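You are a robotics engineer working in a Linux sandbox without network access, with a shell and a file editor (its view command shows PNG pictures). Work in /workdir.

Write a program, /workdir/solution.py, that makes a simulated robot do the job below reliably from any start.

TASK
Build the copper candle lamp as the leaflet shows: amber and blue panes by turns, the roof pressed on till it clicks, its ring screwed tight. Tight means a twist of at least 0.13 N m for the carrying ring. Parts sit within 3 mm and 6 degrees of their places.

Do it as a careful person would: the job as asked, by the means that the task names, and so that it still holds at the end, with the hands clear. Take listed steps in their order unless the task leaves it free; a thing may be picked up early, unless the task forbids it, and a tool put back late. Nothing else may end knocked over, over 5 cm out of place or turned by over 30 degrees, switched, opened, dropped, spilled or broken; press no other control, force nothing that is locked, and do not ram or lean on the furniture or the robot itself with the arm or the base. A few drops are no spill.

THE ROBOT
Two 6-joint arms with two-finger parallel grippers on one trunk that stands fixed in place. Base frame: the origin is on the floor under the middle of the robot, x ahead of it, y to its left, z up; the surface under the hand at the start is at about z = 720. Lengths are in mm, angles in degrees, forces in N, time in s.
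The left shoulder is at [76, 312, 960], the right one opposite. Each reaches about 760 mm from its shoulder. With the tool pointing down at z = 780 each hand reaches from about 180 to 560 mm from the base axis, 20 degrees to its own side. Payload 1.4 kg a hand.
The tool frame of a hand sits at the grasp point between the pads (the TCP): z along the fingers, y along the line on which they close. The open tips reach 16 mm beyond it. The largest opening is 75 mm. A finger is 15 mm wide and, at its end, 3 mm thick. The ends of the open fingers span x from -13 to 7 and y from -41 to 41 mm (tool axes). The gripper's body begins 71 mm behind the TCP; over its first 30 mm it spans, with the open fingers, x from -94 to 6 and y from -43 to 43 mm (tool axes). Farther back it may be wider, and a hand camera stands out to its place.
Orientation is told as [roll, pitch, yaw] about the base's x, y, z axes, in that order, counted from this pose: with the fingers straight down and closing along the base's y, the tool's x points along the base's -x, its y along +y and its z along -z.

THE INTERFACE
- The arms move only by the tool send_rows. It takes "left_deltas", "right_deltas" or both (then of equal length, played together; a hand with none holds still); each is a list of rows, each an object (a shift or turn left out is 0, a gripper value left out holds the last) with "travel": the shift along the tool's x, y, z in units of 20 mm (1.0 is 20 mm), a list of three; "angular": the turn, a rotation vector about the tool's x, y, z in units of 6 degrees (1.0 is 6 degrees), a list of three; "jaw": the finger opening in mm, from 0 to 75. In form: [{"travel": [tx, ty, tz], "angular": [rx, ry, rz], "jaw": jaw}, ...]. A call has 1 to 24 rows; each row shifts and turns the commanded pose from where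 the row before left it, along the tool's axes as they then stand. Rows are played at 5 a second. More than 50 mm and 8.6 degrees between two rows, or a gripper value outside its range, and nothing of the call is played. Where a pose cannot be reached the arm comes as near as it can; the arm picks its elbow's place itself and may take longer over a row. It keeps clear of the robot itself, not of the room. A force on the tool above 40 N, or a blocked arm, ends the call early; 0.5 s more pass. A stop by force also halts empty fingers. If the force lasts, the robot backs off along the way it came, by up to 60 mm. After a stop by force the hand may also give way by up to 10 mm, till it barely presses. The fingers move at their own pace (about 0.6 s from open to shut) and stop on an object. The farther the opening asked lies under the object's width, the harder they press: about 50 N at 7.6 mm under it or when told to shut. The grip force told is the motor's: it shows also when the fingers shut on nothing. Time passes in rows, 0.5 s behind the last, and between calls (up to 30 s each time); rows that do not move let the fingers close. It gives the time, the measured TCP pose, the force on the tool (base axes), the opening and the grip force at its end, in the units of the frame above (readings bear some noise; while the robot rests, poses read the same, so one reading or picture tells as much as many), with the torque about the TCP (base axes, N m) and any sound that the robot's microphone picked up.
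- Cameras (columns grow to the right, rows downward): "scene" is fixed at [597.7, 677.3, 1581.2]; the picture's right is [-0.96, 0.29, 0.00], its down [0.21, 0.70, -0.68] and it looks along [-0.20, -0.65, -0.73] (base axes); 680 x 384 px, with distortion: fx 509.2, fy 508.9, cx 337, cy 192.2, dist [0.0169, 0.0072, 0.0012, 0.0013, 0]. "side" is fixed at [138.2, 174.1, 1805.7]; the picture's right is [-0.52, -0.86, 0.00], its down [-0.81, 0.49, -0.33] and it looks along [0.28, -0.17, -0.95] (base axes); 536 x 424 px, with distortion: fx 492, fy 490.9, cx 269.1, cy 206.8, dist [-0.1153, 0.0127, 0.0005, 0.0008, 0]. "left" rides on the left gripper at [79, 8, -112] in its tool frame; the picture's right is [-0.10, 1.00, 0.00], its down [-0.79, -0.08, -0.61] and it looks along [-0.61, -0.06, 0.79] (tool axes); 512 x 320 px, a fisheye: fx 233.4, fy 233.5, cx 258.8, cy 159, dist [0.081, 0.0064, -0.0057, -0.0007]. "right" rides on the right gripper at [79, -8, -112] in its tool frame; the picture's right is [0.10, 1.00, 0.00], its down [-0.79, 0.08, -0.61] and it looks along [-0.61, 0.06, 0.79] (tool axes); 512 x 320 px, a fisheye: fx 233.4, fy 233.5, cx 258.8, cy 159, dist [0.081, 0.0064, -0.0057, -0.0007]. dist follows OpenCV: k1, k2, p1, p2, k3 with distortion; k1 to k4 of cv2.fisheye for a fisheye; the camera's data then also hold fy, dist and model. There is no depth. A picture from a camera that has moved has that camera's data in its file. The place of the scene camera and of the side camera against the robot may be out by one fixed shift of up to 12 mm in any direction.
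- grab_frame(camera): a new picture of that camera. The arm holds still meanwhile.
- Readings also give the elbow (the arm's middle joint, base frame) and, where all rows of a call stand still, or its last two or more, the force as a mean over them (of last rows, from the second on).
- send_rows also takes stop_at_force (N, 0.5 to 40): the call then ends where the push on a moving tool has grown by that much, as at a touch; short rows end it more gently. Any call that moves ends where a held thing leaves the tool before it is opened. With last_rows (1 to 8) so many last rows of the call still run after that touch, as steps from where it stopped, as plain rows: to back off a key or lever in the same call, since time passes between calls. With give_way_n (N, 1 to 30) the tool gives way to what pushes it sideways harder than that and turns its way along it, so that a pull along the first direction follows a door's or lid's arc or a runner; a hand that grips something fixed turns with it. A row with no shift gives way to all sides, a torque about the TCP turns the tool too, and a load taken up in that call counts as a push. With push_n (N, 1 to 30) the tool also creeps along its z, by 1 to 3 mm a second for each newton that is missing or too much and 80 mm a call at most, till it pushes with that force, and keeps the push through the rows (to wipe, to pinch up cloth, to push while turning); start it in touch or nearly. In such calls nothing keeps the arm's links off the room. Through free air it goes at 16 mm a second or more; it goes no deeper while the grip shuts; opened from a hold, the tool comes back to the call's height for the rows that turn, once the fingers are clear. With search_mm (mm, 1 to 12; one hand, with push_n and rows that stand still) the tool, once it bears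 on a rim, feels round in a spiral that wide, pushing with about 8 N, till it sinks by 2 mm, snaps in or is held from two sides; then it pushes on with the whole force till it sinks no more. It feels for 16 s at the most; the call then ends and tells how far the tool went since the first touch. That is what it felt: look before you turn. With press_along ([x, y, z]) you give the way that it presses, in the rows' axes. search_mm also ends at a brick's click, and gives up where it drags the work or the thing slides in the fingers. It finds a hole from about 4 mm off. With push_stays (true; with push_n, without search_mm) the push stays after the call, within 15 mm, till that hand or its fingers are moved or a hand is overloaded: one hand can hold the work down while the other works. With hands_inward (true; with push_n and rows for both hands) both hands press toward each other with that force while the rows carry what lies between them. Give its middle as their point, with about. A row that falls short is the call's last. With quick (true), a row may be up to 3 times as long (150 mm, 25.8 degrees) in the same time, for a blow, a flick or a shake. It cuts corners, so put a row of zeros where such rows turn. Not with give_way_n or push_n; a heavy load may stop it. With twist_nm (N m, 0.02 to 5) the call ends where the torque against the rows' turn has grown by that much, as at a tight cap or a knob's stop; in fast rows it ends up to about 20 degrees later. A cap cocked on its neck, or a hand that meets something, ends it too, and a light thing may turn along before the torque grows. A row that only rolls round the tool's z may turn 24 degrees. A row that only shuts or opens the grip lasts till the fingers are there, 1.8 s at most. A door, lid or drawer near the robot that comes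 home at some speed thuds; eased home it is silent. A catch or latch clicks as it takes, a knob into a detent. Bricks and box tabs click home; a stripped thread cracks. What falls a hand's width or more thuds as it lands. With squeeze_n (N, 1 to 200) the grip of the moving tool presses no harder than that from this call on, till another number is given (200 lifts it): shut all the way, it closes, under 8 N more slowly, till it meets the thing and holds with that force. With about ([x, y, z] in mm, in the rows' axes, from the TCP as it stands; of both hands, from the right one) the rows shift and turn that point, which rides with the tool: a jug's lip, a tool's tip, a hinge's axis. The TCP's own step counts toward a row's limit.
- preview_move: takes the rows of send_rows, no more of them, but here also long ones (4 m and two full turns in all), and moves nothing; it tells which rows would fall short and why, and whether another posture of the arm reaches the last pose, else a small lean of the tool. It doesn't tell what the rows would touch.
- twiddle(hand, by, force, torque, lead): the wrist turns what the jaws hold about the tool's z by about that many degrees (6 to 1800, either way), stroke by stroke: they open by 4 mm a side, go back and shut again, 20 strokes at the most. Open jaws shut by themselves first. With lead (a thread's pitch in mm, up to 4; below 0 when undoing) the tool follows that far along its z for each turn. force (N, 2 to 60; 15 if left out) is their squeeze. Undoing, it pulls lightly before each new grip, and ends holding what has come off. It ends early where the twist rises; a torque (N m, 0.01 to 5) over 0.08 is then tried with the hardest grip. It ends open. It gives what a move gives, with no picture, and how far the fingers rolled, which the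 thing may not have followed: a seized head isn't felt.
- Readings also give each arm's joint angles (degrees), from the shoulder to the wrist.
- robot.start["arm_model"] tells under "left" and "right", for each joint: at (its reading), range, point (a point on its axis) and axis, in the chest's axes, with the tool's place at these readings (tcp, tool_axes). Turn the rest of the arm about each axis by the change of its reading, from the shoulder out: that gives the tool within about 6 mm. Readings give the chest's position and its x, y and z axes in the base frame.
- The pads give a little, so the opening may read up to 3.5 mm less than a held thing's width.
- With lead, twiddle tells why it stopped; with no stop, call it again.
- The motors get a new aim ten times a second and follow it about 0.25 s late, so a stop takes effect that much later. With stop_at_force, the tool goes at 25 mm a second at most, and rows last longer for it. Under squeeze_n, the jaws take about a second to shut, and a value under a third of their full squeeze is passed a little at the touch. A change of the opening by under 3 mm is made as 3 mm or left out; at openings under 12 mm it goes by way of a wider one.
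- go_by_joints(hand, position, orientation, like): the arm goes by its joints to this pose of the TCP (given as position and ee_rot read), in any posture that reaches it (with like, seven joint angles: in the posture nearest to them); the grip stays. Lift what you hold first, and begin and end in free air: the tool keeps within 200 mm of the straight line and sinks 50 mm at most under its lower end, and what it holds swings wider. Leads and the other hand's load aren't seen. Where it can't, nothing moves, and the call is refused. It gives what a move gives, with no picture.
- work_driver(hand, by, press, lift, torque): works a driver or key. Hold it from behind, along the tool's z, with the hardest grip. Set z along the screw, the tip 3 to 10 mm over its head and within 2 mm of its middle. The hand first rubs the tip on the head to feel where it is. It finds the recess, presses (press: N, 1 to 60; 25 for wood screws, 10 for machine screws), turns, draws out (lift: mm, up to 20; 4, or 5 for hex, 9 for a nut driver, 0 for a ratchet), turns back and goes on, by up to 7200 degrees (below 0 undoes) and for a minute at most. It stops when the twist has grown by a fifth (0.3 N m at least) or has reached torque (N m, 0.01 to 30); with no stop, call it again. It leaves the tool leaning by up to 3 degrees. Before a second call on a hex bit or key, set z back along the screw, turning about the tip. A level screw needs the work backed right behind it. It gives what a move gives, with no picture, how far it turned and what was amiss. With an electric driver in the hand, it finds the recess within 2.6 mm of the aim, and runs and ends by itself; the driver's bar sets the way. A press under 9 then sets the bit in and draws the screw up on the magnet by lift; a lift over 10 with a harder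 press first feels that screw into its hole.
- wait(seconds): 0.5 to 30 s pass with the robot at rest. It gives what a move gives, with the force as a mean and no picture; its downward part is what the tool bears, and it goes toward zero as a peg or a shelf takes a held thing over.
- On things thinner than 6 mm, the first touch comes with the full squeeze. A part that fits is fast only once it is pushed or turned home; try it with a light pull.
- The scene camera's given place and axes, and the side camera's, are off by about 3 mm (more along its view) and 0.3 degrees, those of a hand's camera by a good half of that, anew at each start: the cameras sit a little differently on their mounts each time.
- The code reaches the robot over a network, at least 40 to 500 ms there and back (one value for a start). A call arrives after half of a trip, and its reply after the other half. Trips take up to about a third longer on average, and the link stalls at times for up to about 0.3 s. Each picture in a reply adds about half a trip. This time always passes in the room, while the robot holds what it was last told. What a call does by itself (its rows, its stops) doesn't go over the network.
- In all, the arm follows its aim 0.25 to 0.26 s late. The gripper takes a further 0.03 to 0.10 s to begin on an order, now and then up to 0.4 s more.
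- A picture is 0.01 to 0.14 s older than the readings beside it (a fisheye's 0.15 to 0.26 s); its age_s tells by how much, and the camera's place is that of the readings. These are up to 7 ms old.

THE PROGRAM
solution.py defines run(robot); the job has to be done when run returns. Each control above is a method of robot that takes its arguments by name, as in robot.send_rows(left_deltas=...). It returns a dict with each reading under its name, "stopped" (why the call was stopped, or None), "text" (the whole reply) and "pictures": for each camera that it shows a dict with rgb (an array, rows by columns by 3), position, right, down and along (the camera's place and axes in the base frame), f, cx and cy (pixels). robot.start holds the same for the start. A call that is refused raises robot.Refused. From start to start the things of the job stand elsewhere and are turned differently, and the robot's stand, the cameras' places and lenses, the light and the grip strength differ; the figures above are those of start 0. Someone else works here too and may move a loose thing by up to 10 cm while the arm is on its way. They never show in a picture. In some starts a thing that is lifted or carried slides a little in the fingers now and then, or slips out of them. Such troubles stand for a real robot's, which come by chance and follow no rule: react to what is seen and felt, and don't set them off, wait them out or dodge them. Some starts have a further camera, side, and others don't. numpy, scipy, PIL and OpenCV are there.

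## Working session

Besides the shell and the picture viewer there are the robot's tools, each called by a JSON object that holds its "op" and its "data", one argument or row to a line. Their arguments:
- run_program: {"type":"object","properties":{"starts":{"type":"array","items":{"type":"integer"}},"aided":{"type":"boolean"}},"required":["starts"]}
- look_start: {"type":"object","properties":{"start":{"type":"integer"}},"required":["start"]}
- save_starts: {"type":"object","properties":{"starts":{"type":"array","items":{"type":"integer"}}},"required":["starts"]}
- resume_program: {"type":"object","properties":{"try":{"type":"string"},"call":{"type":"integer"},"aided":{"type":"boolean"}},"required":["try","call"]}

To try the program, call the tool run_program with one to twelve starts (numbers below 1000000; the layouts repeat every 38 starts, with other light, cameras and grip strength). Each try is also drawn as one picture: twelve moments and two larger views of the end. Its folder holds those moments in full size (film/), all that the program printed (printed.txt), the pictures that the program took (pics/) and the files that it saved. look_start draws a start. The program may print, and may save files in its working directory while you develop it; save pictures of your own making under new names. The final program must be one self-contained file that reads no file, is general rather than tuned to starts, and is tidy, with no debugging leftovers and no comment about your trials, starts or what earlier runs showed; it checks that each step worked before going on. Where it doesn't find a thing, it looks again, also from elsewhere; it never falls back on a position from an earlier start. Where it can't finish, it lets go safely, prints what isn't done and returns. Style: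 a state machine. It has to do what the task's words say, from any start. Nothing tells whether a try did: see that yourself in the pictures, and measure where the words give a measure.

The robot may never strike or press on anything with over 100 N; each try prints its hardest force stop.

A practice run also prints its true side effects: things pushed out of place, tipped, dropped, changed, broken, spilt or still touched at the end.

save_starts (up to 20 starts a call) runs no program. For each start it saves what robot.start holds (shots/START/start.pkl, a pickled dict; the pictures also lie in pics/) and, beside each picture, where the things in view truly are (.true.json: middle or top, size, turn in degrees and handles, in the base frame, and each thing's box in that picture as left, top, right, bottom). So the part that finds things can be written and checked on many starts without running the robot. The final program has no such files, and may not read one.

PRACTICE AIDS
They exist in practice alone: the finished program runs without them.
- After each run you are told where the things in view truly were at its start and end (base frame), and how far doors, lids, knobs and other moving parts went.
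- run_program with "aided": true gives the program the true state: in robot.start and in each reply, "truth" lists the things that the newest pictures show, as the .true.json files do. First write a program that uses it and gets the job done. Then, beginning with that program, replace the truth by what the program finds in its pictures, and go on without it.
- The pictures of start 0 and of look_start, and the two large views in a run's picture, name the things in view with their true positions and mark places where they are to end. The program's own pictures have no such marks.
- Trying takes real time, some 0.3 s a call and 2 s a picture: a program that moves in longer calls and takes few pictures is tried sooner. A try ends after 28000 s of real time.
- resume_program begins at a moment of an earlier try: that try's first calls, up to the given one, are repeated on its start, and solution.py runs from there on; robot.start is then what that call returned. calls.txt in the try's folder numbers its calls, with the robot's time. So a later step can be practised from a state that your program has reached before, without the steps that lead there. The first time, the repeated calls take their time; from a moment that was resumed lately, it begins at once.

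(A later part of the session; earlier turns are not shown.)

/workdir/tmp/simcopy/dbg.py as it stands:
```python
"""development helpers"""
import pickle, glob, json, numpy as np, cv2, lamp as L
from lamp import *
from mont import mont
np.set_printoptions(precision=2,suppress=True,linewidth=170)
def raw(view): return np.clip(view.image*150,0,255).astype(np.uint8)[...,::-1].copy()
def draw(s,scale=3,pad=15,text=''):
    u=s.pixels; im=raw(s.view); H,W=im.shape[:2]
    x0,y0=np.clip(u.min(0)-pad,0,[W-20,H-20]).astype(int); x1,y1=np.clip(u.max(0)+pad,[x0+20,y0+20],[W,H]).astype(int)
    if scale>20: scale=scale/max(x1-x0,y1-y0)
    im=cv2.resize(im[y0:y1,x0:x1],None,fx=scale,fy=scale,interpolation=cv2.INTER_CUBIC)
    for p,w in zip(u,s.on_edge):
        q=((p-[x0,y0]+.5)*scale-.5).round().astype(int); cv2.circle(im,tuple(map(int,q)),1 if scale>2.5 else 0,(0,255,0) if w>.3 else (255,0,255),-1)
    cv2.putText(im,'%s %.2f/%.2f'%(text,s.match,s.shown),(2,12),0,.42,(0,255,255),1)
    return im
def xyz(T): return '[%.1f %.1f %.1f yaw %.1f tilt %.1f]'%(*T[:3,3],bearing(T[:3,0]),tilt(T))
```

```bash
cd /workdir && cat src/g_work.py
```

```text
# ---------------------------------------------------------------- handling the parts

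TIGHT = 0.25
CLICK = "snap"


def untwisted(shape, where, like):
    """For a round part, the same pose turned about its own axis to be nearest to another."""
    if shape not in (HOLDER, CANDLE):
        return where
    return where @ turn(z=bearing((inverse(where) @ like)[:3, 0]))


class Worker:
    """Carries the plans out, by sight and feel."""

    def __init__(self, job):
        self.scout, self.planner, self.things, self.sounds = job.scout, job.planner, job.room.things, job.sounds

    @property
    def frame(self):
        return self.things["frame"]

    # -- picking up and letting go

    def check_place(self, arm, name, again=False):
        """Sights a thing that the hand is making for; tells how far that moved its record."""
        thing, before = self.things[name], self.things[name].pose
        self.scout.sight(arm.look(), name, again=again)
        thing.pose = untwisted(thing.shape, thing.pose, before)
        return gap(before, thing.pose)[0]

    def close_in(self, arm, name, grip, tolerance):
        """Moves the hand, by sight, to a pose given in a thing's frame."""
        thing = self.things[name]
        arm.nudge(thing.pose @ grip @ inverse(arm.pose))
        for _ in range(3):
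            if self.check_place(arm, name, again=True) > 12:
                raise Lost(name)
            if np.linalg.norm((inverse(arm.pose) @ thing.pose @ grip)[:3, 3] * [0.7, 1, 0.6]) < tolerance:
                return
            arm.nudge(thing.pose @ grip @ inverse(arm.pose))

    def grasp(self, arm, name, grip):
        thing = self.things[name]
        handling = handling_of(thing)
        arm.other.park()
        arm.jaws(handling.gape)
        arm.travel(thing.pose @ grip @ STANDOFF)
        self.check_place(arm, name)
        self.close_in(arm, name, grip @ shift(z=-22), 3)
        self.close_in(arm, name, grip, 1.8)
        if handling.dip:
            arm.glide(arm.aim @ shift(z=handling.dip), speed=20, rest=1)
        if not arm.close_on(handling):
            raise Lost(name)

    def pick(self, arm, name, grip):
        self.grasp(arm, name, grip)
        thing = self.things.pop(name)
        arm.hold(name, thing.pose)
        arm.glide(shift(z=handling_of(thing).lift) @ arm.aim, rest=1)
        self.scout.sight_held(arm.look(), arm, JUST_GRIPPED)

    def hand_over(self, giver, meeting, grip):
        taker, handling = giver.other, HANDLING[giver.held.shape]
        taker.jaws(handling.gape)
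        giver.travel(meeting)
        taker.travel(giver.held.pose @ grip @ STANDOFF)
        for back in (22, 0, 0):
            self.scout.sight_held(taker.look(), giver, FROM_OTHER_HAND)
            taker.nudge(giver.held.pose @ grip @ shift(z=-back) @ inverse(taker.pose))
        if not taker.close_on(handling):
            raise Trouble(f"the {taker.side} hand did not get hold of the {giver.held_name}")
        where = giver.held.pose
        taker.hold(giver.held_name, where if where[:3, 2] @ taker.pose[:3, 2] < 0 else where @ PANE_FLIP)
        giver.release(14)
        giver.glide(giver.aim @ STANDOFF, rest=1)
        self.scout.sight_held(giver.look(), taker, FROM_OTHER_HAND)

    def let_go(self, arm, place, parent=None):
        """Opens the fingers, draws the hand back and records the part at a place."""
        self.things[arm.held_name] = Thing(arm.held.shape, place, parent)
        arm.release()
        arm.glide(shift(z=30) @ arm.aim, rest=1)

    def set_down(self, arm, where):
        arm.travel(shift(z=30) @ where @ inverse(arm.held.place))
        arm.nudge(shift(z=-2) @ where @ inverse(arm.held.pose))
        self.let_go(arm, where)

    def put_aside(self, arm):
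        """Sets the held part down on a free spot of the table, the way it is nearest to resting, or a pane in the rack."""
        name, resting, grip = arm.held_name, settled(arm.held.shape, arm.held.pose), inverse(arm.held.place)
        free_space = arm.gauge(arm.reading("opening") + 10)
        places = [shift(*spot[:2]) @ turn(z=yaw) @ shift(*-apply(resting, arm.held.shape.centre)[:2]) @ resting
                  for spot in self.planner.free_spots(arm.held.shape) for yaw in (0, 45, -45)]
        if name in RACK_SLOTS:
            places += [self.things["rack"].pose @ slot @ turn(z=yaw) for slot in self.scout.free_slots(name) for yaw in (0, 180)]
        for where in places:
            if comfort(arm, [where @ grip, shift(z=30) @ where @ grip], free_space) > 0.05:
                self.set_down(arm, where)
                return name
        raise Trouble(f"there is no place for the {name}")

    def slide_frame(self, arm, grip, spot):
        self.grasp(arm, "frame", grip)
        handling, hand = HANDLING[FRAME], inverse(self.frame.pose) @ arm.aim
        way = [shift(z=handling.lift) @ between(self.frame.pose, spot, share) for share in np.linspace(0, 1, 5)] + [spot]
        stopped = arm.glide(*[where @ hand for where in way], speed=50, spin=15, rest=1)
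        self.frame.pose = arm.aim @ inverse(hand)
        arm.release(20)
        arm.glide(shift(z=30) @ arm.aim, rest=1)
        if stopped:
            raise Lost("frame")
        self.scout.sight(arm.look(), "frame")

    def back_off(self, arm):
        """Lifts a hand, and what it holds, clear of the work."""
        arm.resume()
        height = 40
        if not arm.held:
            arm.release(12)
        elif np.linalg.norm((arm.held.centre - self.frame.centre)[:2]) < 100:
            lowest = apply(arm.held.pose, arm.held.shape.hull)[:, 2].min()
            height = max(TABLE + self.frame.shape.height + 25 - lowest, 10)
        heights = [z for z in np.linspace(0, height, 9)[1:] if arm.margin(shift(z=z) @ arm.pose) > 0]
        if heights and not arm.parked:
            arm.glide(shift(z=heights[-1]) @ arm.aim, rest=1)

    # -- putting in

    def watch(self, arm, part=True, frame=True, again=True):
        """Sights the held part and the frame in one picture; the roof hides the frame from its own hand."""
        observed = arm.held.shape is ROOF
        view = (arm.other if observed else arm).look()
        if part:
            self.scout.sight_held(view, arm, FROM_OTHER_HAND if observed else UNMOVED)
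        if frame:
            self.scout.sight(view, "frame", again=again)

    def offset(self, arm, place):
        return (inverse(self.frame.pose) @ arm.held.pose)[:3, 3] - place[:3, 3]

    def align(self, arm, place, tolerance, **watched):
        """Brings the held part to a place in the lamp, by sight."""
        for _ in range(6):
            goal = untwisted(arm.held.shape, self.frame.pose @ place, arm.held.pose)
            arm.nudge(goal @ inverse(arm.held.pose))
            self.watch(arm, **watched)
            if np.linalg.norm(self.offset(arm, place)[:2]) < tolerance:
                return

    @staticmethod
    def post_observer(arm, target, leans):
        """Sets the other hand where its camera sees a point from the side."""
        observer, across = arm.other, arm.pose[:3, 1]
        for distance in (220, 260, 310, 370):
            spots = observer.viewpoints(target, distance, leans=leans)
            if spots:
                return observer.travel(max(spots, key=lambda tool: abs(tool[:3, 2] @ across) + tool[2, 2] + observer.margin(tool) / 100))
        raise Trouble(f"the {observer.side} hand finds no place to watch from")

    def carry(self, arm, seats):
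        """Takes the held part to above the best of its seats; returns that seat."""
        handling, grip = HANDLING[arm.held.shape], inverse(arm.held.place)
        rate = self.planner.rate_place(arm, arm.held_name)
        seat = max(seats, key=lambda seat: rate(grip, seat))
        if rate(grip, seat) <= 0:
            raise Awkward(f"the {arm.held_name} can't be put in as it is held")
        arm.other.park()
        arm.travel(shift(z=handling.hover) @ self.frame.pose @ seat @ grip)
        return seat

    def fit_inside(self, arm, seat):
        """Lowers the holder or the candle between the posts and feels it into its seat."""
        handling = HANDLING[arm.held.shape]
        self.watch(arm, again=False)
        self.align(arm, shift(z=handling.hover) @ seat, 3)
        self.align(arm, shift(z=handling.entry + 22) @ seat, 2.5, part=False)
        for _ in range(3):
            self.align(arm, shift(z=handling.entry + 4) @ seat, 1.2, part=False)
            arm.press(5, search_mm=4)
            self.watch(arm, part=False)
            if self.offset(arm, seat)[2] < handling.entry / 2:
                return self.let_go(arm, seat, self.frame)
        raise Trouble(f"the {arm.held_name} does not go into its seat")

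    def fit_pane(self, arm, seat):
        """Finds the grooves with the pane's lower corners, lowers it as far as the fingers allow and lets it slide home."""
        name, handling = arm.held_name, HANDLING[arm.held.shape]
        self.watch(arm, again=False)
        for _ in range(8):
            self.align(arm, shift(z=handling.entry + 3) @ seat, 1.0)
            across, start = arm.held.pose[:3, 1], arm.aim
            height = self.offset(arm, seat)[2] - handling.entry
            wiggle = [(0, 0), (0, 3), (-1, 4), (1, 5), (-1.5, 6), (1.5, 7), (0, 8)]
            arm.glide(*[shift(*(aside * across - (height + down) * UP)) @ start for aside, down in wiggle], speed=15, rest=2)
            self.watch(arm)
            off = inverse(seat)[:3, :3] @ self.offset(arm, seat)
            if abs(off[0]) < 3 and off[2] < handling.entry - 3:
                break
            arm.glide(shift(z=3) @ start, speed=30)
        else:
            raise Trouble(f"the {name} does not find its grooves")
        for height in (60, handling.drop):
            arm.nudge(self.frame.pose @ shift(z=height) @ seat @ inverse(arm.held.pose))
            if self.offset(arm, seat)[2] > height + 10:
                raise Trouble(f"the {name} does not run down its grooves")
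        self.let_go(arm, seat, self.frame)
        if not self.scout.shows_seated(arm.look(), self.things[name]):
            raise Lost(name)

    def fit_roof(self, arm, seat):
        """Lowers the roof until its skirt goes over the posts."""
        handling = HANDLING[ROOF]
        self.post_observer(arm, apply(self.frame.pose, seat[:3, 3]), (35, 45, 55))
        self.watch(arm, again=False)
        for _ in range(4):
            self.align(arm, shift(z=handling.entry + 14) @ seat, 2)
            self.align(arm, shift(z=handling.entry + 4) @ seat, 1.2, frame=False)
            arm.press(5, search_mm=4)
            self.watch(arm, frame=False)
            if self.offset(arm, seat)[2] < 5:
                break
        else:
            raise Trouble("the roof does not go over the posts")
        self.let_go(arm, seat, self.frame)
        self.frame.shape = ROOFED_FRAME
        del self.things["roof"]

    def press_roof(self, arm, grip):
        """Presses on the knob, harder and harder, until the roof clicks; else takes the roof off again."""
        self.grasp(arm, "frame", grip)
        start = arm.aim
        for _ in range(20):
            force = np.array(arm.reading("force"))
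            if CLICK in self.sounds or force[2] > 34:
                break
            arm.glide(shift(*0.5 * force[:2], -2.5) @ arm.aim, rest=2)
        arm.glide(start, speed=30, rest=1)
        if CLICK not in self.sounds:
            self.frame.shape = FRAME
            arm.hold("roof", self.frame.pose @ shift(z=ROOF_SEAT))
            raise Trouble("the roof does not click")
        arm.release(20)
        arm.glide(shift(z=40) @ arm.aim, rest=1)
        self.scout.sight(arm.look(), "frame")

    # -- the ring

    def measure_ring(self, arm):
        """Takes the held ring's place over the stud from the side, and the lamp's from the hand's own camera."""
        view = arm.other.look()
        self.scout.sight_held(view, arm, FROM_OTHER_HAND)
        self.scout.sight(view, "frame")
        seen = inverse(self.frame.pose) @ arm.held.pose
        self.scout.sight(arm.look(), "frame")
        place = inverse(arm.pose) @ self.frame.pose @ seen
        lean = np.degrees(np.arctan2(place[0, 2], place[2, 2]))
        arm.held.place = shift(place[0, 3], 0, place[2, 3]) @ turn(y=lean) @ turn(z=0 if place[1, 1] > 0 else 180)

    def fit_ring(self, arm, seat):
        """Sets the ring on the stud and gives it its first turn."""
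        handling = HANDLING[RING]
        self.post_observer(arm, apply(self.frame.pose, seat[:3, 3]), (15, 25, 35))
        self.measure_ring(arm)
        for feel in ({}, {"search_mm": 3}, {"search_mm": 4}):
            self.align(arm, shift(z=handling.entry + 10) @ seat, 2)
            self.measure_ring(arm)
            self.align(arm, shift(z=handling.entry + 3) @ seat, 1.0)
            arm.press(4, rows=8, **feel)
            place = self.scout.ring_on_stud(arm.look(), arm.held.pose)
            if place is not None and place[2, 3] < THREAD_START + 1.5:
                break
        else:
            raise Trouble("the ring does not go on the stud")
        arm.other.park()
        self.things["ring"] = Thing(RING, place, self.frame)
        arm.held = arm.held_name = None
        self.turn_ring(arm, handling, FIRST_STROKE)

    def check_ring(self, arm, turned=0):
        if not self.scout.sight_ring(arm.look(), turned):
            raise Lost("ring")

    def grip_ring(self, arm, handling, grip):
        ring = self.things["ring"]
        arm.other.park()
        arm.jaws(handling.gape)
        arm.travel(shift(z=handling.lift) @ ring.pose @ grip)
        for _ in range(2):
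            self.check_ring(arm)
            if gap(ring.pose @ grip, arm.pose)[1] > 20:
                raise Trouble("the ring is not turned as it was")
            arm.nudge(ring.pose @ grip @ inverse(arm.pose))
        if not arm.close_on(handling):
            raise Trouble("the fingers did not close on the ring")

    def turn_ring(self, arm, handling, angle):
        """Gives the ring a stroke; it is tight if it resists and takes the whole lamp along."""
        ring, yaw = self.things["ring"], bearing(self.frame.pose[:3, 0])
        gone = arm.twist(ring.pose[:3, 3], angle, 5, twist_nm=0.2)
        if gone < angle - 10:
            gone += arm.twist(ring.pose[:3, 3], min(25, angle - gone), 2.5)
        torque = arm.reading("ft_torque")[2]
        ring.place = ring.place @ turn(z=-gone)
        arm.jaws(handling.gape)
        arm.glide(shift(z=handling.lift) @ arm.aim, rest=1)
        self.check_ring(arm, min(gone, 44))
        taken_along = 8 < (yaw - bearing(self.frame.pose[:3, 0])) % 60 < 52
        return torque > TIGHT and taken_along and ring.place[2, 3] < THREAD_START - 1
```

```bash
cd /workdir && cat src/h_job.py; cat dev_full.py proxy.py; cat fn.sh lg.sh
```

```text
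# ---------------------------------------------------------------- the job

ORDER = ("holder", "candle", *RACK_SLOTS, "roof", "ring")
MOST_SETBACKS, MOST_MOVES, MOST_STROKES = 6, 3, 40


class Job:
    """The state machine: each state is a method that returns the next one."""

    def __init__(self, robot):
        self.robot, self.reply, self.sounds = robot, robot.start, set()
        self.calibration, self.room = Calibration(robot.start), Room()
        self.things = self.room.things
        self.arms = {side: Arm(self, side) for side in SHOULDER}
        self.scout, self.planner = Scout(self), Planner(self)
        self.worker = Worker(self)
        self.left, self.plan, self.trouble = list(ORDER), Plan(), None
        self.surveyed = self.tight = False
        self.setbacks = self.moves = self.strokes = 0

    def run(self):
        state = self.survey
        while state:
            try:
                state = state()
            except (Trouble, self.robot.Refused) as trouble:
                print("Setback:", trouble)
                self.trouble = trouble
                self.setbacks += 1
                for arm in self.arms.values():
                    arm.mishaps += [] if arm.parked else [arm.aim]
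                state = self.report if state == self.withdraw else self.recover if self.setbacks <= MOST_SETBACKS else self.withdraw

    @property
    def holding(self):
        return next((arm for arm in self.arms.values() if arm.held), None)

    def survey(self):
        self.scout.survey()
        self.surveyed = True
        return self.choose

    def choose(self):
        """Plans the next part, and first makes things handier if that is needed."""
        if not self.left:
            return self.screw
        if self.left[0] == "roof" and self.things["frame"].shape is ROOFED_FRAME:
            return self.press_roof
        self.plan = self.planner.part(self.left)
        if self.plan.rating < HANDY and self.moves < MOST_MOVES:
            plan = self.planner.sliding(self.left)
            plan = best_of([plan, self.planner.moving(self.left)]) if plan.rating < HANDY / 2 else plan
            if plan.rating > 1.5 * self.plan.rating + 0.02:
                self.plan = plan
                return self.slide_frame if plan.name == "frame" else self.move_part
        if self.plan.arm is None:
            raise Trouble(f"no hand can put the {self.left[0]} in")
        return self.pick

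    def slide_frame(self):
        self.worker.slide_frame(self.plan.arm, self.plan.grip, self.plan.spot)
        self.moves += 1
        return self.choose

    def move_part(self):
        self.worker.pick(self.plan.arm, self.plan.name, self.plan.grip)
        self.worker.set_down(self.plan.arm, self.plan.spot)
        self.moves += 1
        return self.choose

    def pick(self):
        self.worker.pick(self.plan.arm, self.plan.name, self.plan.grip)
        return self.hand_over if self.plan.meeting else self.put_in

    def hand_over(self):
        self.worker.hand_over(self.plan.arm, *self.plan.meeting)
        return self.put_in

    def put_in(self):
        arm, worker = self.holding, self.worker
        fit = {HOLDER: worker.fit_inside, CANDLE: worker.fit_inside, ROOF: worker.fit_roof, RING: worker.fit_ring}
        self.sounds.clear()
        fit.get(arm.held.shape, worker.fit_pane)(arm, worker.carry(arm, self.plan.seats))
        return self.press_roof if self.left[0] == "roof" else self.next_part

    def press_roof(self):
        self.plan = self.planner.pressing()
        self.worker.press_roof(self.plan.arm, self.plan.grip)
        return self.next_part

    def next_part(self):
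        self.left.remove(self.plan.name)
        self.note_progress()
        return self.choose

    def note_progress(self):
        self.setbacks = self.moves = 0
        for arm in self.arms.values():
            arm.mishaps.clear()

    def screw(self):
        self.strokes += 1
        if self.strokes > MOST_STROKES:
            return self.withdraw
        arm, handling, grip, angle = self.planner.stroke()
        self.worker.grip_ring(arm, handling, grip)
        self.tight = self.worker.turn_ring(arm, handling, angle)
        self.note_progress()
        return self.withdraw if self.tight else self.screw

    def recover(self):
        """Gets the hands clear, finds again what has gone astray, and takes the work up where it stands."""
        self.reply = self.robot.wait(seconds=1)
        for arm in self.arms.values():
            arm.check_hold()
        for arm in self.arms.values():
            self.worker.back_off(arm)
        if not self.surveyed:
            return self.survey
        if isinstance(self.trouble, Lost):
            self.room.missing.add(self.trouble.name)
        for name in sorted(self.room.missing):
            self.scout.search(name)
            self.room.missing.remove(name)
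        mounted = {name for name, thing in self.things.items() if thing.parent is self.things["frame"]}
        if self.left and self.plan.name in mounted & set(self.left):
            return self.next_part
        self.left = self.left or ([] if "ring" in mounted else ["ring"])
        arm = self.holding
        if arm and (isinstance(self.trouble, Awkward) or self.plan.seats is None):
            self.scout.search(self.worker.put_aside(arm))
        elif arm:
            return self.hand_over if self.plan.meeting and arm is self.plan.arm else self.put_in
        return self.choose

    def withdraw(self):
        """Lets go safely and takes the hands clear."""
        for arm in self.arms.values():
            self.worker.back_off(arm)
            if arm.held:
                self.worker.put_aside(arm)
            arm.park()
        return self.report

    def report(self):
        undone = [f"the {name} is not put in" for name in self.left] + ([] if self.tight else ["the ring is not screwed tight"])
        print("Not done: " + "; ".join(undone) if undone else "The lamp is built.")


def run(robot):
    Job(robot).run()
import sys; sys.path.insert(0,'/workdir')
from proxy import *
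def run(robot): guarded(robot,lambda p: Job(p).run())
from dbg import *
import traceback, builtins, os, functools, time
LOG=None; P=None; TILES=[]
def log(*a):
    global LOG
    if LOG is None: LOG=open('log.txt','w')
    builtins.print('[%d]'%(P.n if P else 0),*a,file=LOG,flush=True)
L.print=log
class Proxy:
    """counts calls, keeps replies"""
    def __init__(s,robot,first=0):
        global P; P=s
        s.r=robot; s.start=robot.start; s.Refused=robot.Refused; s.n=first; s.log=[('start',{},robot.start)]; s.truth={}
        s.note(robot.start)
    def note(s,o):
        new={}
        for t in o.get('truth') or []: new.setdefault(t['name'],[]).append(t)
        s.truth.update(new)
    def __getattr__(s,name):
        if name.startswith('__'): raise AttributeError(name)
        f=getattr(s.r,name)
        def call(**k):
            o=f(**k); s.n+=1; s.log.append((name,k,o)); s.note(o)
            if o.get('stopped'): log('  STOP',o['stopped'][:170])
            snd=[l for l in o['text'].split('\n') if 'sound' in l.lower() or 'microphone' in l.lower() or 'heard' in l.lower()]
            if snd: log('  SOUND',snd)
            return o
        return call
    def save(s): pickle.dump(s.log,open('log.pkl','wb')); pickle.dump(TILES,open('tiles.pkl','wb'))
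class Pk(pickle.Pickler):
    def persistent_id(s,o):
        if isinstance(o,Shape):
            for k,v in {**SHAPES,'roofed':ROOFED_FRAME}.items():
                if v is o: return k
        if isinstance(o,Proxy): return 'robot'
class Up(pickle.Unpickler):
    def persistent_load(s,k): return P if k=='robot' else {**SHAPES,'roofed':ROOFED_FRAME}[k]
def snapshot(job,tag,extra=None):
    rep=job.reply; job.reply={k:v for k,v in rep.items() if k!='pictures'}
    try: Pk(open('snap_%s.pkl'%tag,'wb')).dump((job,P.n,extra))
    except Exception as e: log('no snapshot',e)
    job.reply=rep
def restore(path):
    job,n,extra=Up(open(path,'rb')).load()
    if P: P.n=n; open('first.txt','w').write(str(n))
    return job,extra
NAMES={'frame':'copper frame','roof':'copper roof','holder':'candle holder','candle':'short candle','ring':'carrying ring'}
def true(name):
    t=P.truth.get(NAMES.get(name,name))
    return '%s y%s t%s'%(t[0]['centre'],t[0]['yaw'],t[0]['tilt']) if t else ''
def after(cls,name,f):
    if not hasattr(cls,name): return
    g=getattr(cls,name)
    @functools.wraps(g)
    def w(*a,**k):
        r=g(*a,**k); f(r,*a,**k); return r
    setattr(cls,name,w)
LAST=[None]
after(Sighting,'__init__',lambda r,s,*a,**k: LAST.__setitem__(0,s))
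def keep(s,text):
    if s is not None and hasattr(s,'pixels'): TILES.append((P.n,text,cv2.imencode('.png',draw(s,330,text='%d %s'%(P.n,text)))[1]))
def sighted(name):
    g=getattr(Scout,name)
    def w(sc,view,what,*a,**k):
        nm=what if isinstance(what,str) else 'held '+what.held_name
        s=None
        try: s=g(sc,view,what,*a,**k); return s
        finally:
            s=s or LAST[0]; keep(s,nm)
            log('  see',nm,'%.2f/%.2f'%(s.match,s.shown),xyz(s.pose) if isinstance(what,str) else ('grip',apply(inverse(what.pose)@s.pose,s.shape.centre).round(1),'tilt %.1f'%tilt(s.pose)),true(what) if isinstance(what,str) else '')
    setattr(Scout,name,w)
sighted('sight'); sighted('sight_held')
after(Scout,'candidates',lambda r,s,v,name,*a: log('cand',name,len(v),[(round(float(x),2),round(float(b.match),2),*map(int,b.pose[:2,3]),int(tilt(b.pose))) for x,b in r[:3]]))
after(Arm,'jaws',lambda r,a,o,*b,**k: log('  jaws',a.side,round(o),'->',r,'N',a.reading('grasp_force')))
def truerel(name):
    f=P.truth.get('copper frame'); t=P.truth.get(NAMES.get(name,name.rsplit(' ',1)[0]))
    if not f or not t: return ''
    f=f[0]; t=min(t,key=lambda t:np.linalg.norm(np.subtract(t['centre'],f['centre'])[:2])-t['centre'][2]*('pane' in name))
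    return '%s z%s t%s ft%s'%(np.subtract(t['centre'],f['centre'])[:2],t['foot_top_z'][0]-720,t['tilt'],f['tilt'])
def rel(job,arm):
    T=inverse(job.things['frame'].pose)@arm.held.pose; return T
def plantext(p):
    if p.arm is None: return 'none'
    return '%s %s %.2f meet=%s spot=%s'%(p.name,p.arm.side,p.rating,p.meeting is not None,xyz(p.spot) if p.spot is not None else None)
def before(cls,name,f):
    g=getattr(cls,name)
    @functools.wraps(g)
    def w(*a,**k):
        f(*a,**k); return g(*a,**k)
    setattr(cls,name,w)
SNAPS=[True]
def entering(name):
    def f(j):
        log('STATE',name,j.left[:1],plantext(j.plan),'t=%.0f'%j.reply.get('clock',0))
        if SNAPS[0] and P and name in ('choose','put_in','press_roof','screw','recover'): snapshot(j,'%s%d'%(name,P.n),name)
    return f
for nm in 'survey choose slide_frame move_part pick hand_over put_in press_roof screw recover withdraw report'.split(): before(Job,nm,entering(nm))
after(Worker,'turn_ring',lambda r,w,arm,h,angle: log('  stroke',arm.side,angle,'tight',r,'ring',xyz(w.things['ring'].place),'frame',xyz(w.frame.pose),'true',true('ring'),true('frame')))
after(Arm,'twist',lambda r,a,*b,**k: log('  twist',b[1:],'gone %.1f'%r,a.reading('force'),a.reading('ft_torque')))
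after(Arm,'press',lambda r,a,*b,**k: log('  press',b,k,a.reading('force'),a.job.reply.get('heard'),[l for l in a.job.reply['text'].split('\n') if 'felt' in l or 'sank' in l or 'first touch' in l][:1]))
after(Worker,'watch',lambda r,j,arm,*a,**k: log('  rel',xyz(rel(j,arm)),'F',arm.reading('force'),'lag',(arm.pose-arm.aim)[:3,3].round(1),'true',truerel(arm.held_name)))
def guarded(robot,f):
    p=Proxy(robot)
    try: f(p)
    except Exception: log(traceback.format_exc(limit=-4)); builtins.print(traceback.format_exc(limit=-1))
    p.save()
r(){ awk -F'[][]' -v a=$2 -v b=$3 '$2>=a && $2<=b' /workdir/runs/$1/log.txt | grep -E "${4:-.}" | cut -c1-${5:-200}; }
#!/bin/bash
# lg.sh [pattern] : logs of the newest run
cd /workdir/runs; n=$(ls | sort | tail -1 | cut -d_ -f1); for d in ${n}_*; do echo "== $d"; grep -E "${1:-.}" $d/log.txt | cut -c1-${2:-230}; done
```

```bash
cd /workdir && cat t53.py; echo ------; cat t51.py; echo -----; cat sim1.py; echo -----; cat dbg.py; ls runs | tail -30
```

```text
from proxy import *
import sys
SL=(0.3,3,0.3,0.2,0.2,0.6)
for d in sorted(glob.glob('runs/03[15]_*')):
    lg=pickle.load(open(d+'/log.pkl','rb')); out=[]; n=0
    for f in sorted(glob.glob(d+'/snap_put_in*.pkl'),key=lambda f:int(f.split('put_in')[1][:-4])):
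        job,_=restore(f); k=int(f.split('put_in')[1][:-4]); arm=job.holding
        if arm.held.shape in (ROOF,RING): continue
        row=[]; bad=False
        for i in range(k+1,min(len(lg),k+30)):
            nm,kw,o=lg[i]
            if nm=='send_rows' and any('jaw' in r for r in kw.get(arm.side+'_deltas',[])): break
            if nm!='grab_frame' or kw['camera']!=arm.side: continue
            v=View(arm.side,o['pictures'][arm.side],job.calibration); sh=arm.held.shape; T=v.tool@arm.held.place; pad=v.tool@shift(*PAD)
            kept=Sighting(v,sh,T,UNMOVED,(3,2),pad)
            s=max((Sighting(v,sh,shift(z=-dn)@T,SL,(8,5,3,2,2),pad) for dn in (0,2,4,6,8)),key=lambda s:s.support)
            off=(inverse(T)@s.pose)[:3,3]; n+=1
            b=s.match>kept.match+0.15; bad|=b
            row.append('%.2f'%kept.match+('>%.2f(%.0f,%.0f)'%(s.match,np.hypot(*off[:2]),off[2]) if b else ''))
            if sh in (HOLDER,CANDLE): break
        if bad: out.append('  %d %s %s'%(k,arm.held_name[0]+arm.held_name[-1],' '.join(row[:7])))
    print(d[5:],n); print('\n'.join(out),end='\n'*bool(out),flush=True)
------
from sim1 import *
patch()
def setup(n):
    f=Fake(n); j=Job(f); T,front,err=truth_things(n)
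    for k,v in T.items(): j.things[k]=Thing(SHAPES[k],v)
    j.things.update({p:Thing(SHAPES[p],s,j.things['rack']) for p,s in RACK_SLOTS.items()})
    j.room.front=front; j.room.widen_to_things()
    print(n,{k:v[:2,3].round().tolist() for k,v in T.items()},'front',front,'right',j.room.right,'back',j.room.back)
    return j
if __name__=='__main__':
  for n,name in ((12,'candle'),(17,'holder')):
    j=setup(n); th=j.things[name]; h=handling_of(th)
    print('picks',[(p.arm.side,round(p.rating,2),round(bearing(-(th.pose@p.grip)[:3,0])),round(180-tilt(th.pose@p.grip))) for p in j.planner.picks(name)])
    for arm in j.arms.values():
        fs=arm.gauge(h.gape,ignore=(name,),alone=True); rows=[]
        for yaw in range(0,360,15):
            for lean in range(-40,80,10):
                tool=th.pose@grips_at((0,0,42),[yaw],[lean])[0]; tools=[tool,tool@STANDOFF,shift(z=30)@tool]
                m=arm.margin(*tools); r=min(fs(arm.joints_for(t)) for t in tools)
                rows.append((min(m,r),round(m),round(r),round(bearing(tool[:3,1])),lean))
        print(arm.side,[r[1:] for r in sorted(rows,reverse=True)[:8]])
-----
"""whole job on a kinematic stand-in with perfect sight: tests plans and routes offline"""
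import sys,time,builtins
from dbg import *
from sim0 import Fake
from lay import layout
class Refused(Exception): pass
Fake.Refused=Refused
Fake.wait=lambda s,seconds: dict(s.o)
def truth_things(n):
    D=layout(n); T={}
    def std(name):
        t=D[name][0]; return shift(*t['centre'][:2],TABLE)@turn(z=t['yaw'])
    T['frame']=std('copper frame'); T['roof']=std('copper roof'); T['holder']=std('candle holder'); T['candle']=std('short candle')
    t=D['carrying ring'][0]
    if t['tilt']>45:
        r=turn(z=t['yaw'])@RING.rests[0][0]; T['ring']=shift(*(np.array(t['centre'])-apply(r,RING.centre))[:2],TABLE)@r
    else: T['ring']=std('carrying ring')
    P={c:np.array([t['centre'][:2] for t in D[c+' pane']]) for c in ('amber','blue')}
    mid=np.vstack(list(P.values())).mean(0); best=None
    for yaw in (90,-90):
        R=shift(*mid,TABLE)@turn(z=D['blue pane'][0]['yaw']+yaw)
        e=sum(np.linalg.norm(P[k.split()[0]]-(R@s)[:2,3],axis=1).min() for k,s in RACK_SLOTS.items())
        if best is None or e<best[0]: best=(e,R)
    T['rack']=best[1]
    front=np.min([t['centre'][:2] for t in D['button peg']],0)[0]-129 if 'button peg' in D else 300
    return T,front,best[0]
def patch():
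    Arm.look=lambda a: None
    Scout.sight=lambda s,v,name,turned=0,again=False: None
    Scout.sight_held=lambda *a,**k: None
    Scout.shows_seated=staticmethod(lambda *a,**k: True)
    def ros(s,v,guess,turned=0):
        p=inverse(s.things['frame'].pose)@guess; return shift(z=min(p[2,3],197))@turn(z=bearing(p[:3,0]))
    Scout.ring_on_stud=ros
    def close_on(a,h): a.jaws(h.width); return True
    Arm.close_on=close_on
    def press(a,force,rows=2,**k):
        h=HANDLING[a.held.shape]; z=(inverse(a.job.things['frame'].pose)@a.held.pose)[2,3]
        a.glide(shift(z=h.seats[0][2,3]+1-z)@a.aim)
    Arm.press=press
    pr=Worker.press_roof
    def press_roof(w,arm,grip): w.sounds.add(CLICK); L.print('press%s%.0f'%(arm.side[0].upper(),180-tilt(grip))); pr(w,arm,grip)
    Worker.press_roof=press_roof
    tr=Worker.turn_ring
    def turn_ring(w,arm,h,angle):
        tr(w,arm,h,angle); w.total=getattr(w,'total',0)+angle; return w.total>1100
    Worker.turn_ring=turn_ring
def play(n,move=None,seed=0):
    f=Fake(n); j=Job(f); T,front,err=truth_things(n); out=[]
    rng=np.random.default_rng(seed)
    def survey(s=None):
        for a in j.arms.values(): a.park()
        for k,v in T.items(): j.things[k]=Thing(SHAPES[k],v)
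        j.things.update({p:Thing(SHAPES[p],s,j.things['rack']) for p,s in RACK_SLOTS.items()})
        j.room.front=front; j.room.widen_to_things()
        if move: move(j,rng)
    j.scout.survey=survey
    L.print=lambda *a: out.append('!'+' '.join(map(str,a)))
    for nm in ('slide_frame','move_part','pick','screw'):
        def wrapper(nm=nm,g=getattr(j,nm)):
            p=j.plan
            if nm=='screw': j.n=getattr(j,'n',0)+1
            else: out.append('%s%s%s%.2f%s'%({'pick':'','slide_frame':'SLIDE:','move_part':'MOVE:'}[nm],p.name[0]+p.name[-1],p.arm.side[0].upper(),p.rating,'*' if p.meeting else ''))
            return g()
        setattr(j,nm,wrapper)
    t=time.time(); j.run()
    builtins.print(n,'err%.0f'%err if err>12 else '',' '.join(out),'strokes',getattr(j,'n',0),'rows',f.rows,'%.0fs'%(time.time()-t),flush=True)
    return j
if __name__=='__main__':
    patch()
    for n in (map(int,sys.argv[1:]) if sys.argv[1:] else range(38)): play(n)
-----
"""development helpers"""
import pickle, glob, json, numpy as np, cv2, lamp as L
from lamp import *
from mont import mont
np.set_printoptions(precision=2,suppress=True,linewidth=170)
def raw(view): return np.clip(view.image*150,0,255).astype(np.uint8)[...,::-1].copy()
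def draw(s,scale=3,pad=15,text=''):
    u=s.pixels; im=raw(s.view); H,W=im.shape[:2]
    x0,y0=np.clip(u.min(0)-pad,0,[W-20,H-20]).astype(int); x1,y1=np.clip(u.max(0)+pad,[x0+20,y0+20],[W,H]).astype(int)
    if scale>20: scale=scale/max(x1-x0,y1-y0)
    im=cv2.resize(im[y0:y1,x0:x1],None,fx=scale,fy=scale,interpolation=cv2.INTER_CUBIC)
    for p,w in zip(u,s.on_edge):
        q=((p-[x0,y0]+.5)*scale-.5).round().astype(int); cv2.circle(im,tuple(map(int,q)),1 if scale>2.5 else 0,(0,255,0) if w>.3 else (255,0,255),-1)
    cv2.putText(im,'%s %.2f/%.2f'%(text,s.match,s.shown),(2,12),0,.42,(0,255,255),1)
    return im
def xyz(T): return '[%.1f %.1f %.1f yaw %.1f tilt %.1f]'%(*T[:3,3],bearing(T[:3,0]),tilt(T))
029_start14
029_start3
029_start8
030_start1
030_start14
030_start3
030_start8
031_start11
031_start12
031_start16
031_start2
031_start20
031_start4
031_start5
031_start6
031_start7
031_start9
032_start0
033_start0
033_start20
033_start6
033_start9
034_start41
035_start41
035_start53
035_start55
035_start56
035_start57
035_start59
036_start41
```

```bash
cd /workdir && cat t48.py; echo ----; cat tiles.py; echo ---; cat pic.py; echo; cat tmp/ed.py; cat sim0.py; grep -n "Setback\|STATE" runs/035_start41/log.txt | tail -30 | cut -c1-170; grep -n "Setback\|STATE" runs/035_start55/log.txt | tail -30 | cut -c1-170
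```

```text
from proxy import *
import sys,time
L.print=lambda *a: None
ims=[]; known={}
def outline(v,shape,T,c,r=110):
    im=raw(v)
    for p in shape.pieces:
        h=cv2.convexHull(v.pixels(apply(inverse(v.camera)@T,p)).astype(np.float32)); cv2.polylines(im,[np.round(h*8).astype(np.int32)],True,(0,255,0),1,cv2.LINE_AA,3)
    return cv2.getRectSubPix(im,(2*r,2*r),tuple(map(float,v.pixels(apply(inverse(v.camera),c)))))
for f in sorted(glob.glob('runs/033*/snap_drop*.pkl'),key=lambda f:(f.split('/')[1],int(f.split('drop')[1][:-4]))):
    job,(name,views,truth)=restore(f); run=f.split('/')[1]
    for (r,k),T in known.items():
        if r==run: job.things[k]=Thing(SHAPES[k],T)
    ts=truth[NAMES.get(name,name.rsplit(' ',1)[0])]; th=job.things[name]; t0=time.time()
    found=job.scout.candidates(views,name,th.shape,th.centre[:2]+np.array([[-130],[130]]))
    if not found: print(run,name,'none'); continue
    T=found[0][1].pose; known[run,name]=T; c=apply(T,th.shape.centre)
    t=min(ts,key=lambda t:np.linalg.norm(t['centre']-c)); th.place=T; th.parent=None
    for slot in job.scout.free_slots(name) if name in RACK_SLOTS else ():
        if gap(job.things['rack'].pose@slot,T)[0]<6 and tilt(T)<10: th.place,th.parent=slot,job.things['rack']
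    t1=time.time(); seats=[SLOTS[k]@turn(z=y) for k in range(6) for y in (0,180)] if name in RACK_SLOTS else HANDLING[th.shape].seats
    p=job.planner.fitting(name,seats)
    print(run[4:],name,len(views),np.round([s for s,_ in found[:3]],2),'m%.2f'%found[0][1].match,c.round(),'tilt %.0f'%min(tilt(T),180-tilt(T)),'slot' if th.parent else '','| true',(t['centre']-c).round(),t['tilt'],'|',len(job.planner.picks(name)),plantext(p)[len(name):-10],'%.0fs %.0fs'%(t1-t0,time.time()-t1),flush=True)
    if 'pane' in name: ims+=[outline(v,th.shape,T,c) for v in views[:2]]
mont(ims,'tmp/m.png',8,0.9)
----
"""tiles.py RUN cols n1 n2 ... (call numbers; a-b ranges) [name filter] -> tmp/m.png"""
import sys,pickle,cv2,numpy as np,glob
run=sorted(glob.glob('/workdir/runs/'+sys.argv[1]+'*'))[0]; cols=int(sys.argv[2]); want=set(); flt=''
for a in sys.argv[3:]:
    if not a[0].isdigit(): flt=a
    elif '-' in a: x,y=a.split('-'); want|=set(range(int(x),int(y)+1))
    else: want.add(int(a))
T=[cv2.imdecode(b,1) for n,t,b in pickle.load(open(run+'/tiles.pkl','rb')) if n in want and flt in t]
H=max(t.shape[0] for t in T); W=max(t.shape[1] for t in T); M=np.zeros((H*((len(T)+cols-1)//cols),W*min(cols,len(T)),3),np.uint8)
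for i,t in enumerate(T): M[i//cols*H:][:t.shape[0],i%cols*W:][:,:t.shape[1]]=t
cv2.imwrite('/workdir/tmp/m.png',M); print(M.shape)
---
"""pic.py RUN cols scale [x0,y0,x1,y1] calls... -> tmp/m.png (raw pictures by call number)"""
import sys,pickle,glob,cv2,numpy as np
from mont import mont
run=sorted(glob.glob('/workdir/runs/'+sys.argv[1]+'*'))[0]; a=sys.argv[4:]; crop=None
if ',' in a[0]: crop=[int(x) for x in a[0].split(',')]; a=a[1:]
log=pickle.load(open(run+'/log.pkl','rb')); first=0
try: first=int(open(run+'/first.txt').read())
except Exception: pass
ims=[]
for n in a:
    n=str(next(i for i in range(int(n),int(n)+99) if log[i-first][0]=='grab_frame')); name,k,o=log[int(n)-first]; im=o['pictures'][k['camera']]['rgb'][...,::-1].copy()
    if crop: im=im[crop[1]:crop[3],crop[0]:crop[2]].copy()
    cv2.putText(im,n,(2,10),0,.35,(0,255,0),1); ims.append(im)
mont(ims,'/workdir/tmp/m.png',int(sys.argv[2]),float(sys.argv[3]))

def sub(path, *pairs):
    s=open('/workdir/src/'+path).read()
    for a,b in zip(pairs[::2],pairs[1::2]):
        assert s.count(a)==1,(path,s.count(a),a)
        s=s.replace(a,b)
    open('/workdir/src/'+path,'w').write(s)
"""kinematic stand-in for the robot, to test planning offline"""
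from dbg import *
class Fake:
    def __init__(s,n):
        s.start=pickle.load(open(f'/workdir/shots/{n}/start.pkl','rb')); s.o=dict(s.start); s.rows=0
    def send_rows(s,**k):
        for side in SHOULDER:
            T=read_pose(s.o,side)
            for r in k.get(side+'_deltas',[]):
                t=np.array(r.get('travel',[0,0,0]))*20; a=np.array(r.get('angular',[0,0,0]))*6
                assert np.linalg.norm(t)<50 and np.linalg.norm(a)<8.6,(t,a)
                T=T@shift(*t)@turn(*a); s.rows+=1
                if 'jaw' in r: s.o[side+'_opening']=r['jaw']
            s.o[side+'_position']=list(T[:3,3]); s.o[side+'_ee_rot']=Rotation.from_matrix(T[:3,:3]@np.diag([-1,1,-1.])).as_euler('xyz',degrees=True)
        s.o['stopped']=None; return dict(s.o)
    def grab_frame(s,camera): return s.start
if __name__=='__main__':
  import time
  for n in range(38):
    f=Fake(n); j=Job(f); t=time.time()
    try: j.survey()
    except Trouble as e: print(n,e,[xyz(a.pose) for a in j.arms.values()],len(j.views))
    print(n,f.rows,'%.1f'%(time.time()-t),end='; ')
33:[72] STATE pick ['candle'] candle right 0.99 meet=False spot=None t=134
43:[89] STATE put_in ['candle'] candle right 0.99 meet=False spot=None t=153
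62:[105] STATE choose ['amber pane 1'] candle right 0.99 meet=False spot=None t=188
63:[105] STATE slide_frame ['amber pane 1'] frame right 0.53 meet=False spot=[383.0 64.0 720.0 yaw 53.8 tilt 0.0] t=188
72:[119] STATE choose ['amber pane 1'] frame right 0.53 meet=False spot=[383.0 64.0 720.0 yaw 53.8 tilt 0.0] t=208
73:[119] STATE pick ['amber pane 1'] amber pane 3 left 0.50 meet=False spot=None t=208
82:[134] STATE put_in ['amber pane 1'] amber pane 3 left 0.50 meet=False spot=None t=228
135:[177] STATE choose ['amber pane 1'] amber pane 3 left 0.50 meet=False spot=None t=276
136:[177] STATE pick ['amber pane 1'] amber pane 1 left 0.50 meet=False spot=None t=276
144:[189] STATE put_in ['amber pane 1'] amber pane 1 left 0.50 meet=False spot=None t=291
164:[206] STATE choose ['amber pane 2'] amber pane 1 left 0.50 meet=False spot=None t=310
165:[206] STATE pick ['amber pane 2'] amber pane 2 left 0.50 meet=False spot=None t=310
172:[216] STATE put_in ['amber pane 2'] amber pane 2 left 0.50 meet=False spot=None t=322
204:[242] Setback: the amber pane 2 is not where it was
205:[242] STATE recover ['amber pane 2'] amber pane 2 left 0.50 meet=False spot=None t=351
219:[298] Setback: the amber pane 2 is nowhere to be seen
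220:[298] STATE recover ['amber pane 2'] amber pane 2 left 0.50 meet=False spot=None t=458
234:[348] Setback: the amber pane 2 is nowhere to be seen
235:[348] STATE recover ['amber pane 2'] amber pane 2 left 0.50 meet=False spot=None t=548
249:[406] Setback: the amber pane 2 is nowhere to be seen
250:[406] STATE recover ['amber pane 2'] amber pane 2 left 0.50 meet=False spot=None t=667
264:[461] Setback: the amber pane 2 is nowhere to be seen
265:[461] STATE recover ['amber pane 2'] amber pane 2 left 0.50 meet=False spot=None t=773
272:[479] STATE choose ['amber pane 2'] amber pane 2 left 0.50 meet=False spot=None t=808
273:[479] STATE pick ['amber pane 2'] amber pane 2 left 0.50 meet=True spot=None t=808
276:[483] Setback: the amber pane 2 is not where it was
277:[483] STATE recover ['amber pane 2'] amber pane 2 left 0.50 meet=True spot=None t=818
285:[523] Setback: the right arm finds no free way
286:[523] STATE withdraw ['amber pane 2'] amber pane 2 left 0.50 meet=True spot=None t=884
289:[527] STATE report ['amber pane 2'] amber pane 2 left 0.50 meet=True spot=None t=893
32:[82] STATE move_part ['holder'] holder left 0.16 meet=False spot=[391.0 66.7 719.2 yaw -5.8 tilt 0.0] t=151
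43:[104] STATE choose ['holder'] holder left 0.16 meet=False spot=[391.0 66.7 719.2 yaw -5.8 tilt 0.0] t=196
44:[104] STATE pick ['holder'] holder right 0.49 meet=False spot=None t=196
51:[115] STATE put_in ['holder'] holder right 0.49 meet=False spot=None t=215
66:[127] STATE choose ['candle'] holder right 0.49 meet=False spot=None t=248
67:[127] STATE pick ['candle'] candle left 1.00 meet=False spot=None t=248
74:[138] STATE put_in ['candle'] candle left 1.00 meet=False spot=None t=267
91:[152] STATE choose ['amber pane 1'] candle left 1.00 meet=False spot=None t=300
92:[152] STATE slide_frame ['amber pane 1'] frame right 0.43 meet=False spot=[423.0 56.0 720.0 yaw 56.1 tilt 0.0] t=300
101:[167] STATE choose ['amber pane 1'] frame right 0.43 meet=False spot=[423.0 56.0 720.0 yaw 56.1 tilt 0.0] t=326
102:[167] STATE pick ['amber pane 1'] amber pane 2 left 0.41 meet=False spot=None t=326
110:[180] STATE put_in ['amber pane 1'] amber pane 2 left 0.41 meet=False spot=None t=348
133:[199] STATE choose ['amber pane 1'] amber pane 2 left 0.41 meet=False spot=None t=370
134:[199] STATE pick ['amber pane 1'] amber pane 3 left 0.41 meet=False spot=None t=370
141:[209] STATE put_in ['amber pane 1'] amber pane 3 left 0.41 meet=False spot=None t=383
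185:[243] Setback: the amber pane 3 is not where it was
186:[243] STATE recover ['amber pane 1'] amber pane 3 left 0.41 meet=False spot=None t=420
200:[300] Setback: the amber pane 3 is nowhere to be seen
201:[300] STATE recover ['amber pane 1'] amber pane 3 left 0.41 meet=False spot=None t=542
215:[355] Setback: the amber pane 3 is nowhere to be seen
216:[355] STATE recover ['amber pane 1'] amber pane 3 left 0.41 meet=False spot=None t=655
230:[412] Setback: the amber pane 3 is nowhere to be seen
231:[412] STATE recover ['amber pane 1'] amber pane 3 left 0.41 meet=False spot=None t=771
245:[470] Setback: the amber pane 3 is nowhere to be seen
246:[470] STATE recover ['amber pane 1'] amber pane 3 left 0.41 meet=False spot=None t=889
260:[525] Setback: the amber pane 3 is nowhere to be seen
261:[525] STATE recover ['amber pane 1'] amber pane 3 left 0.41 meet=False spot=None t=1001
275:[581] Setback: the amber pane 3 is nowhere to be seen
276:[581] STATE withdraw ['amber pane 1'] amber pane 3 left 0.41 meet=False spot=None t=1117
279:[585] STATE report ['amber pane 1'] amber pane 3 left 0.41 meet=False spot=None t=1123
```

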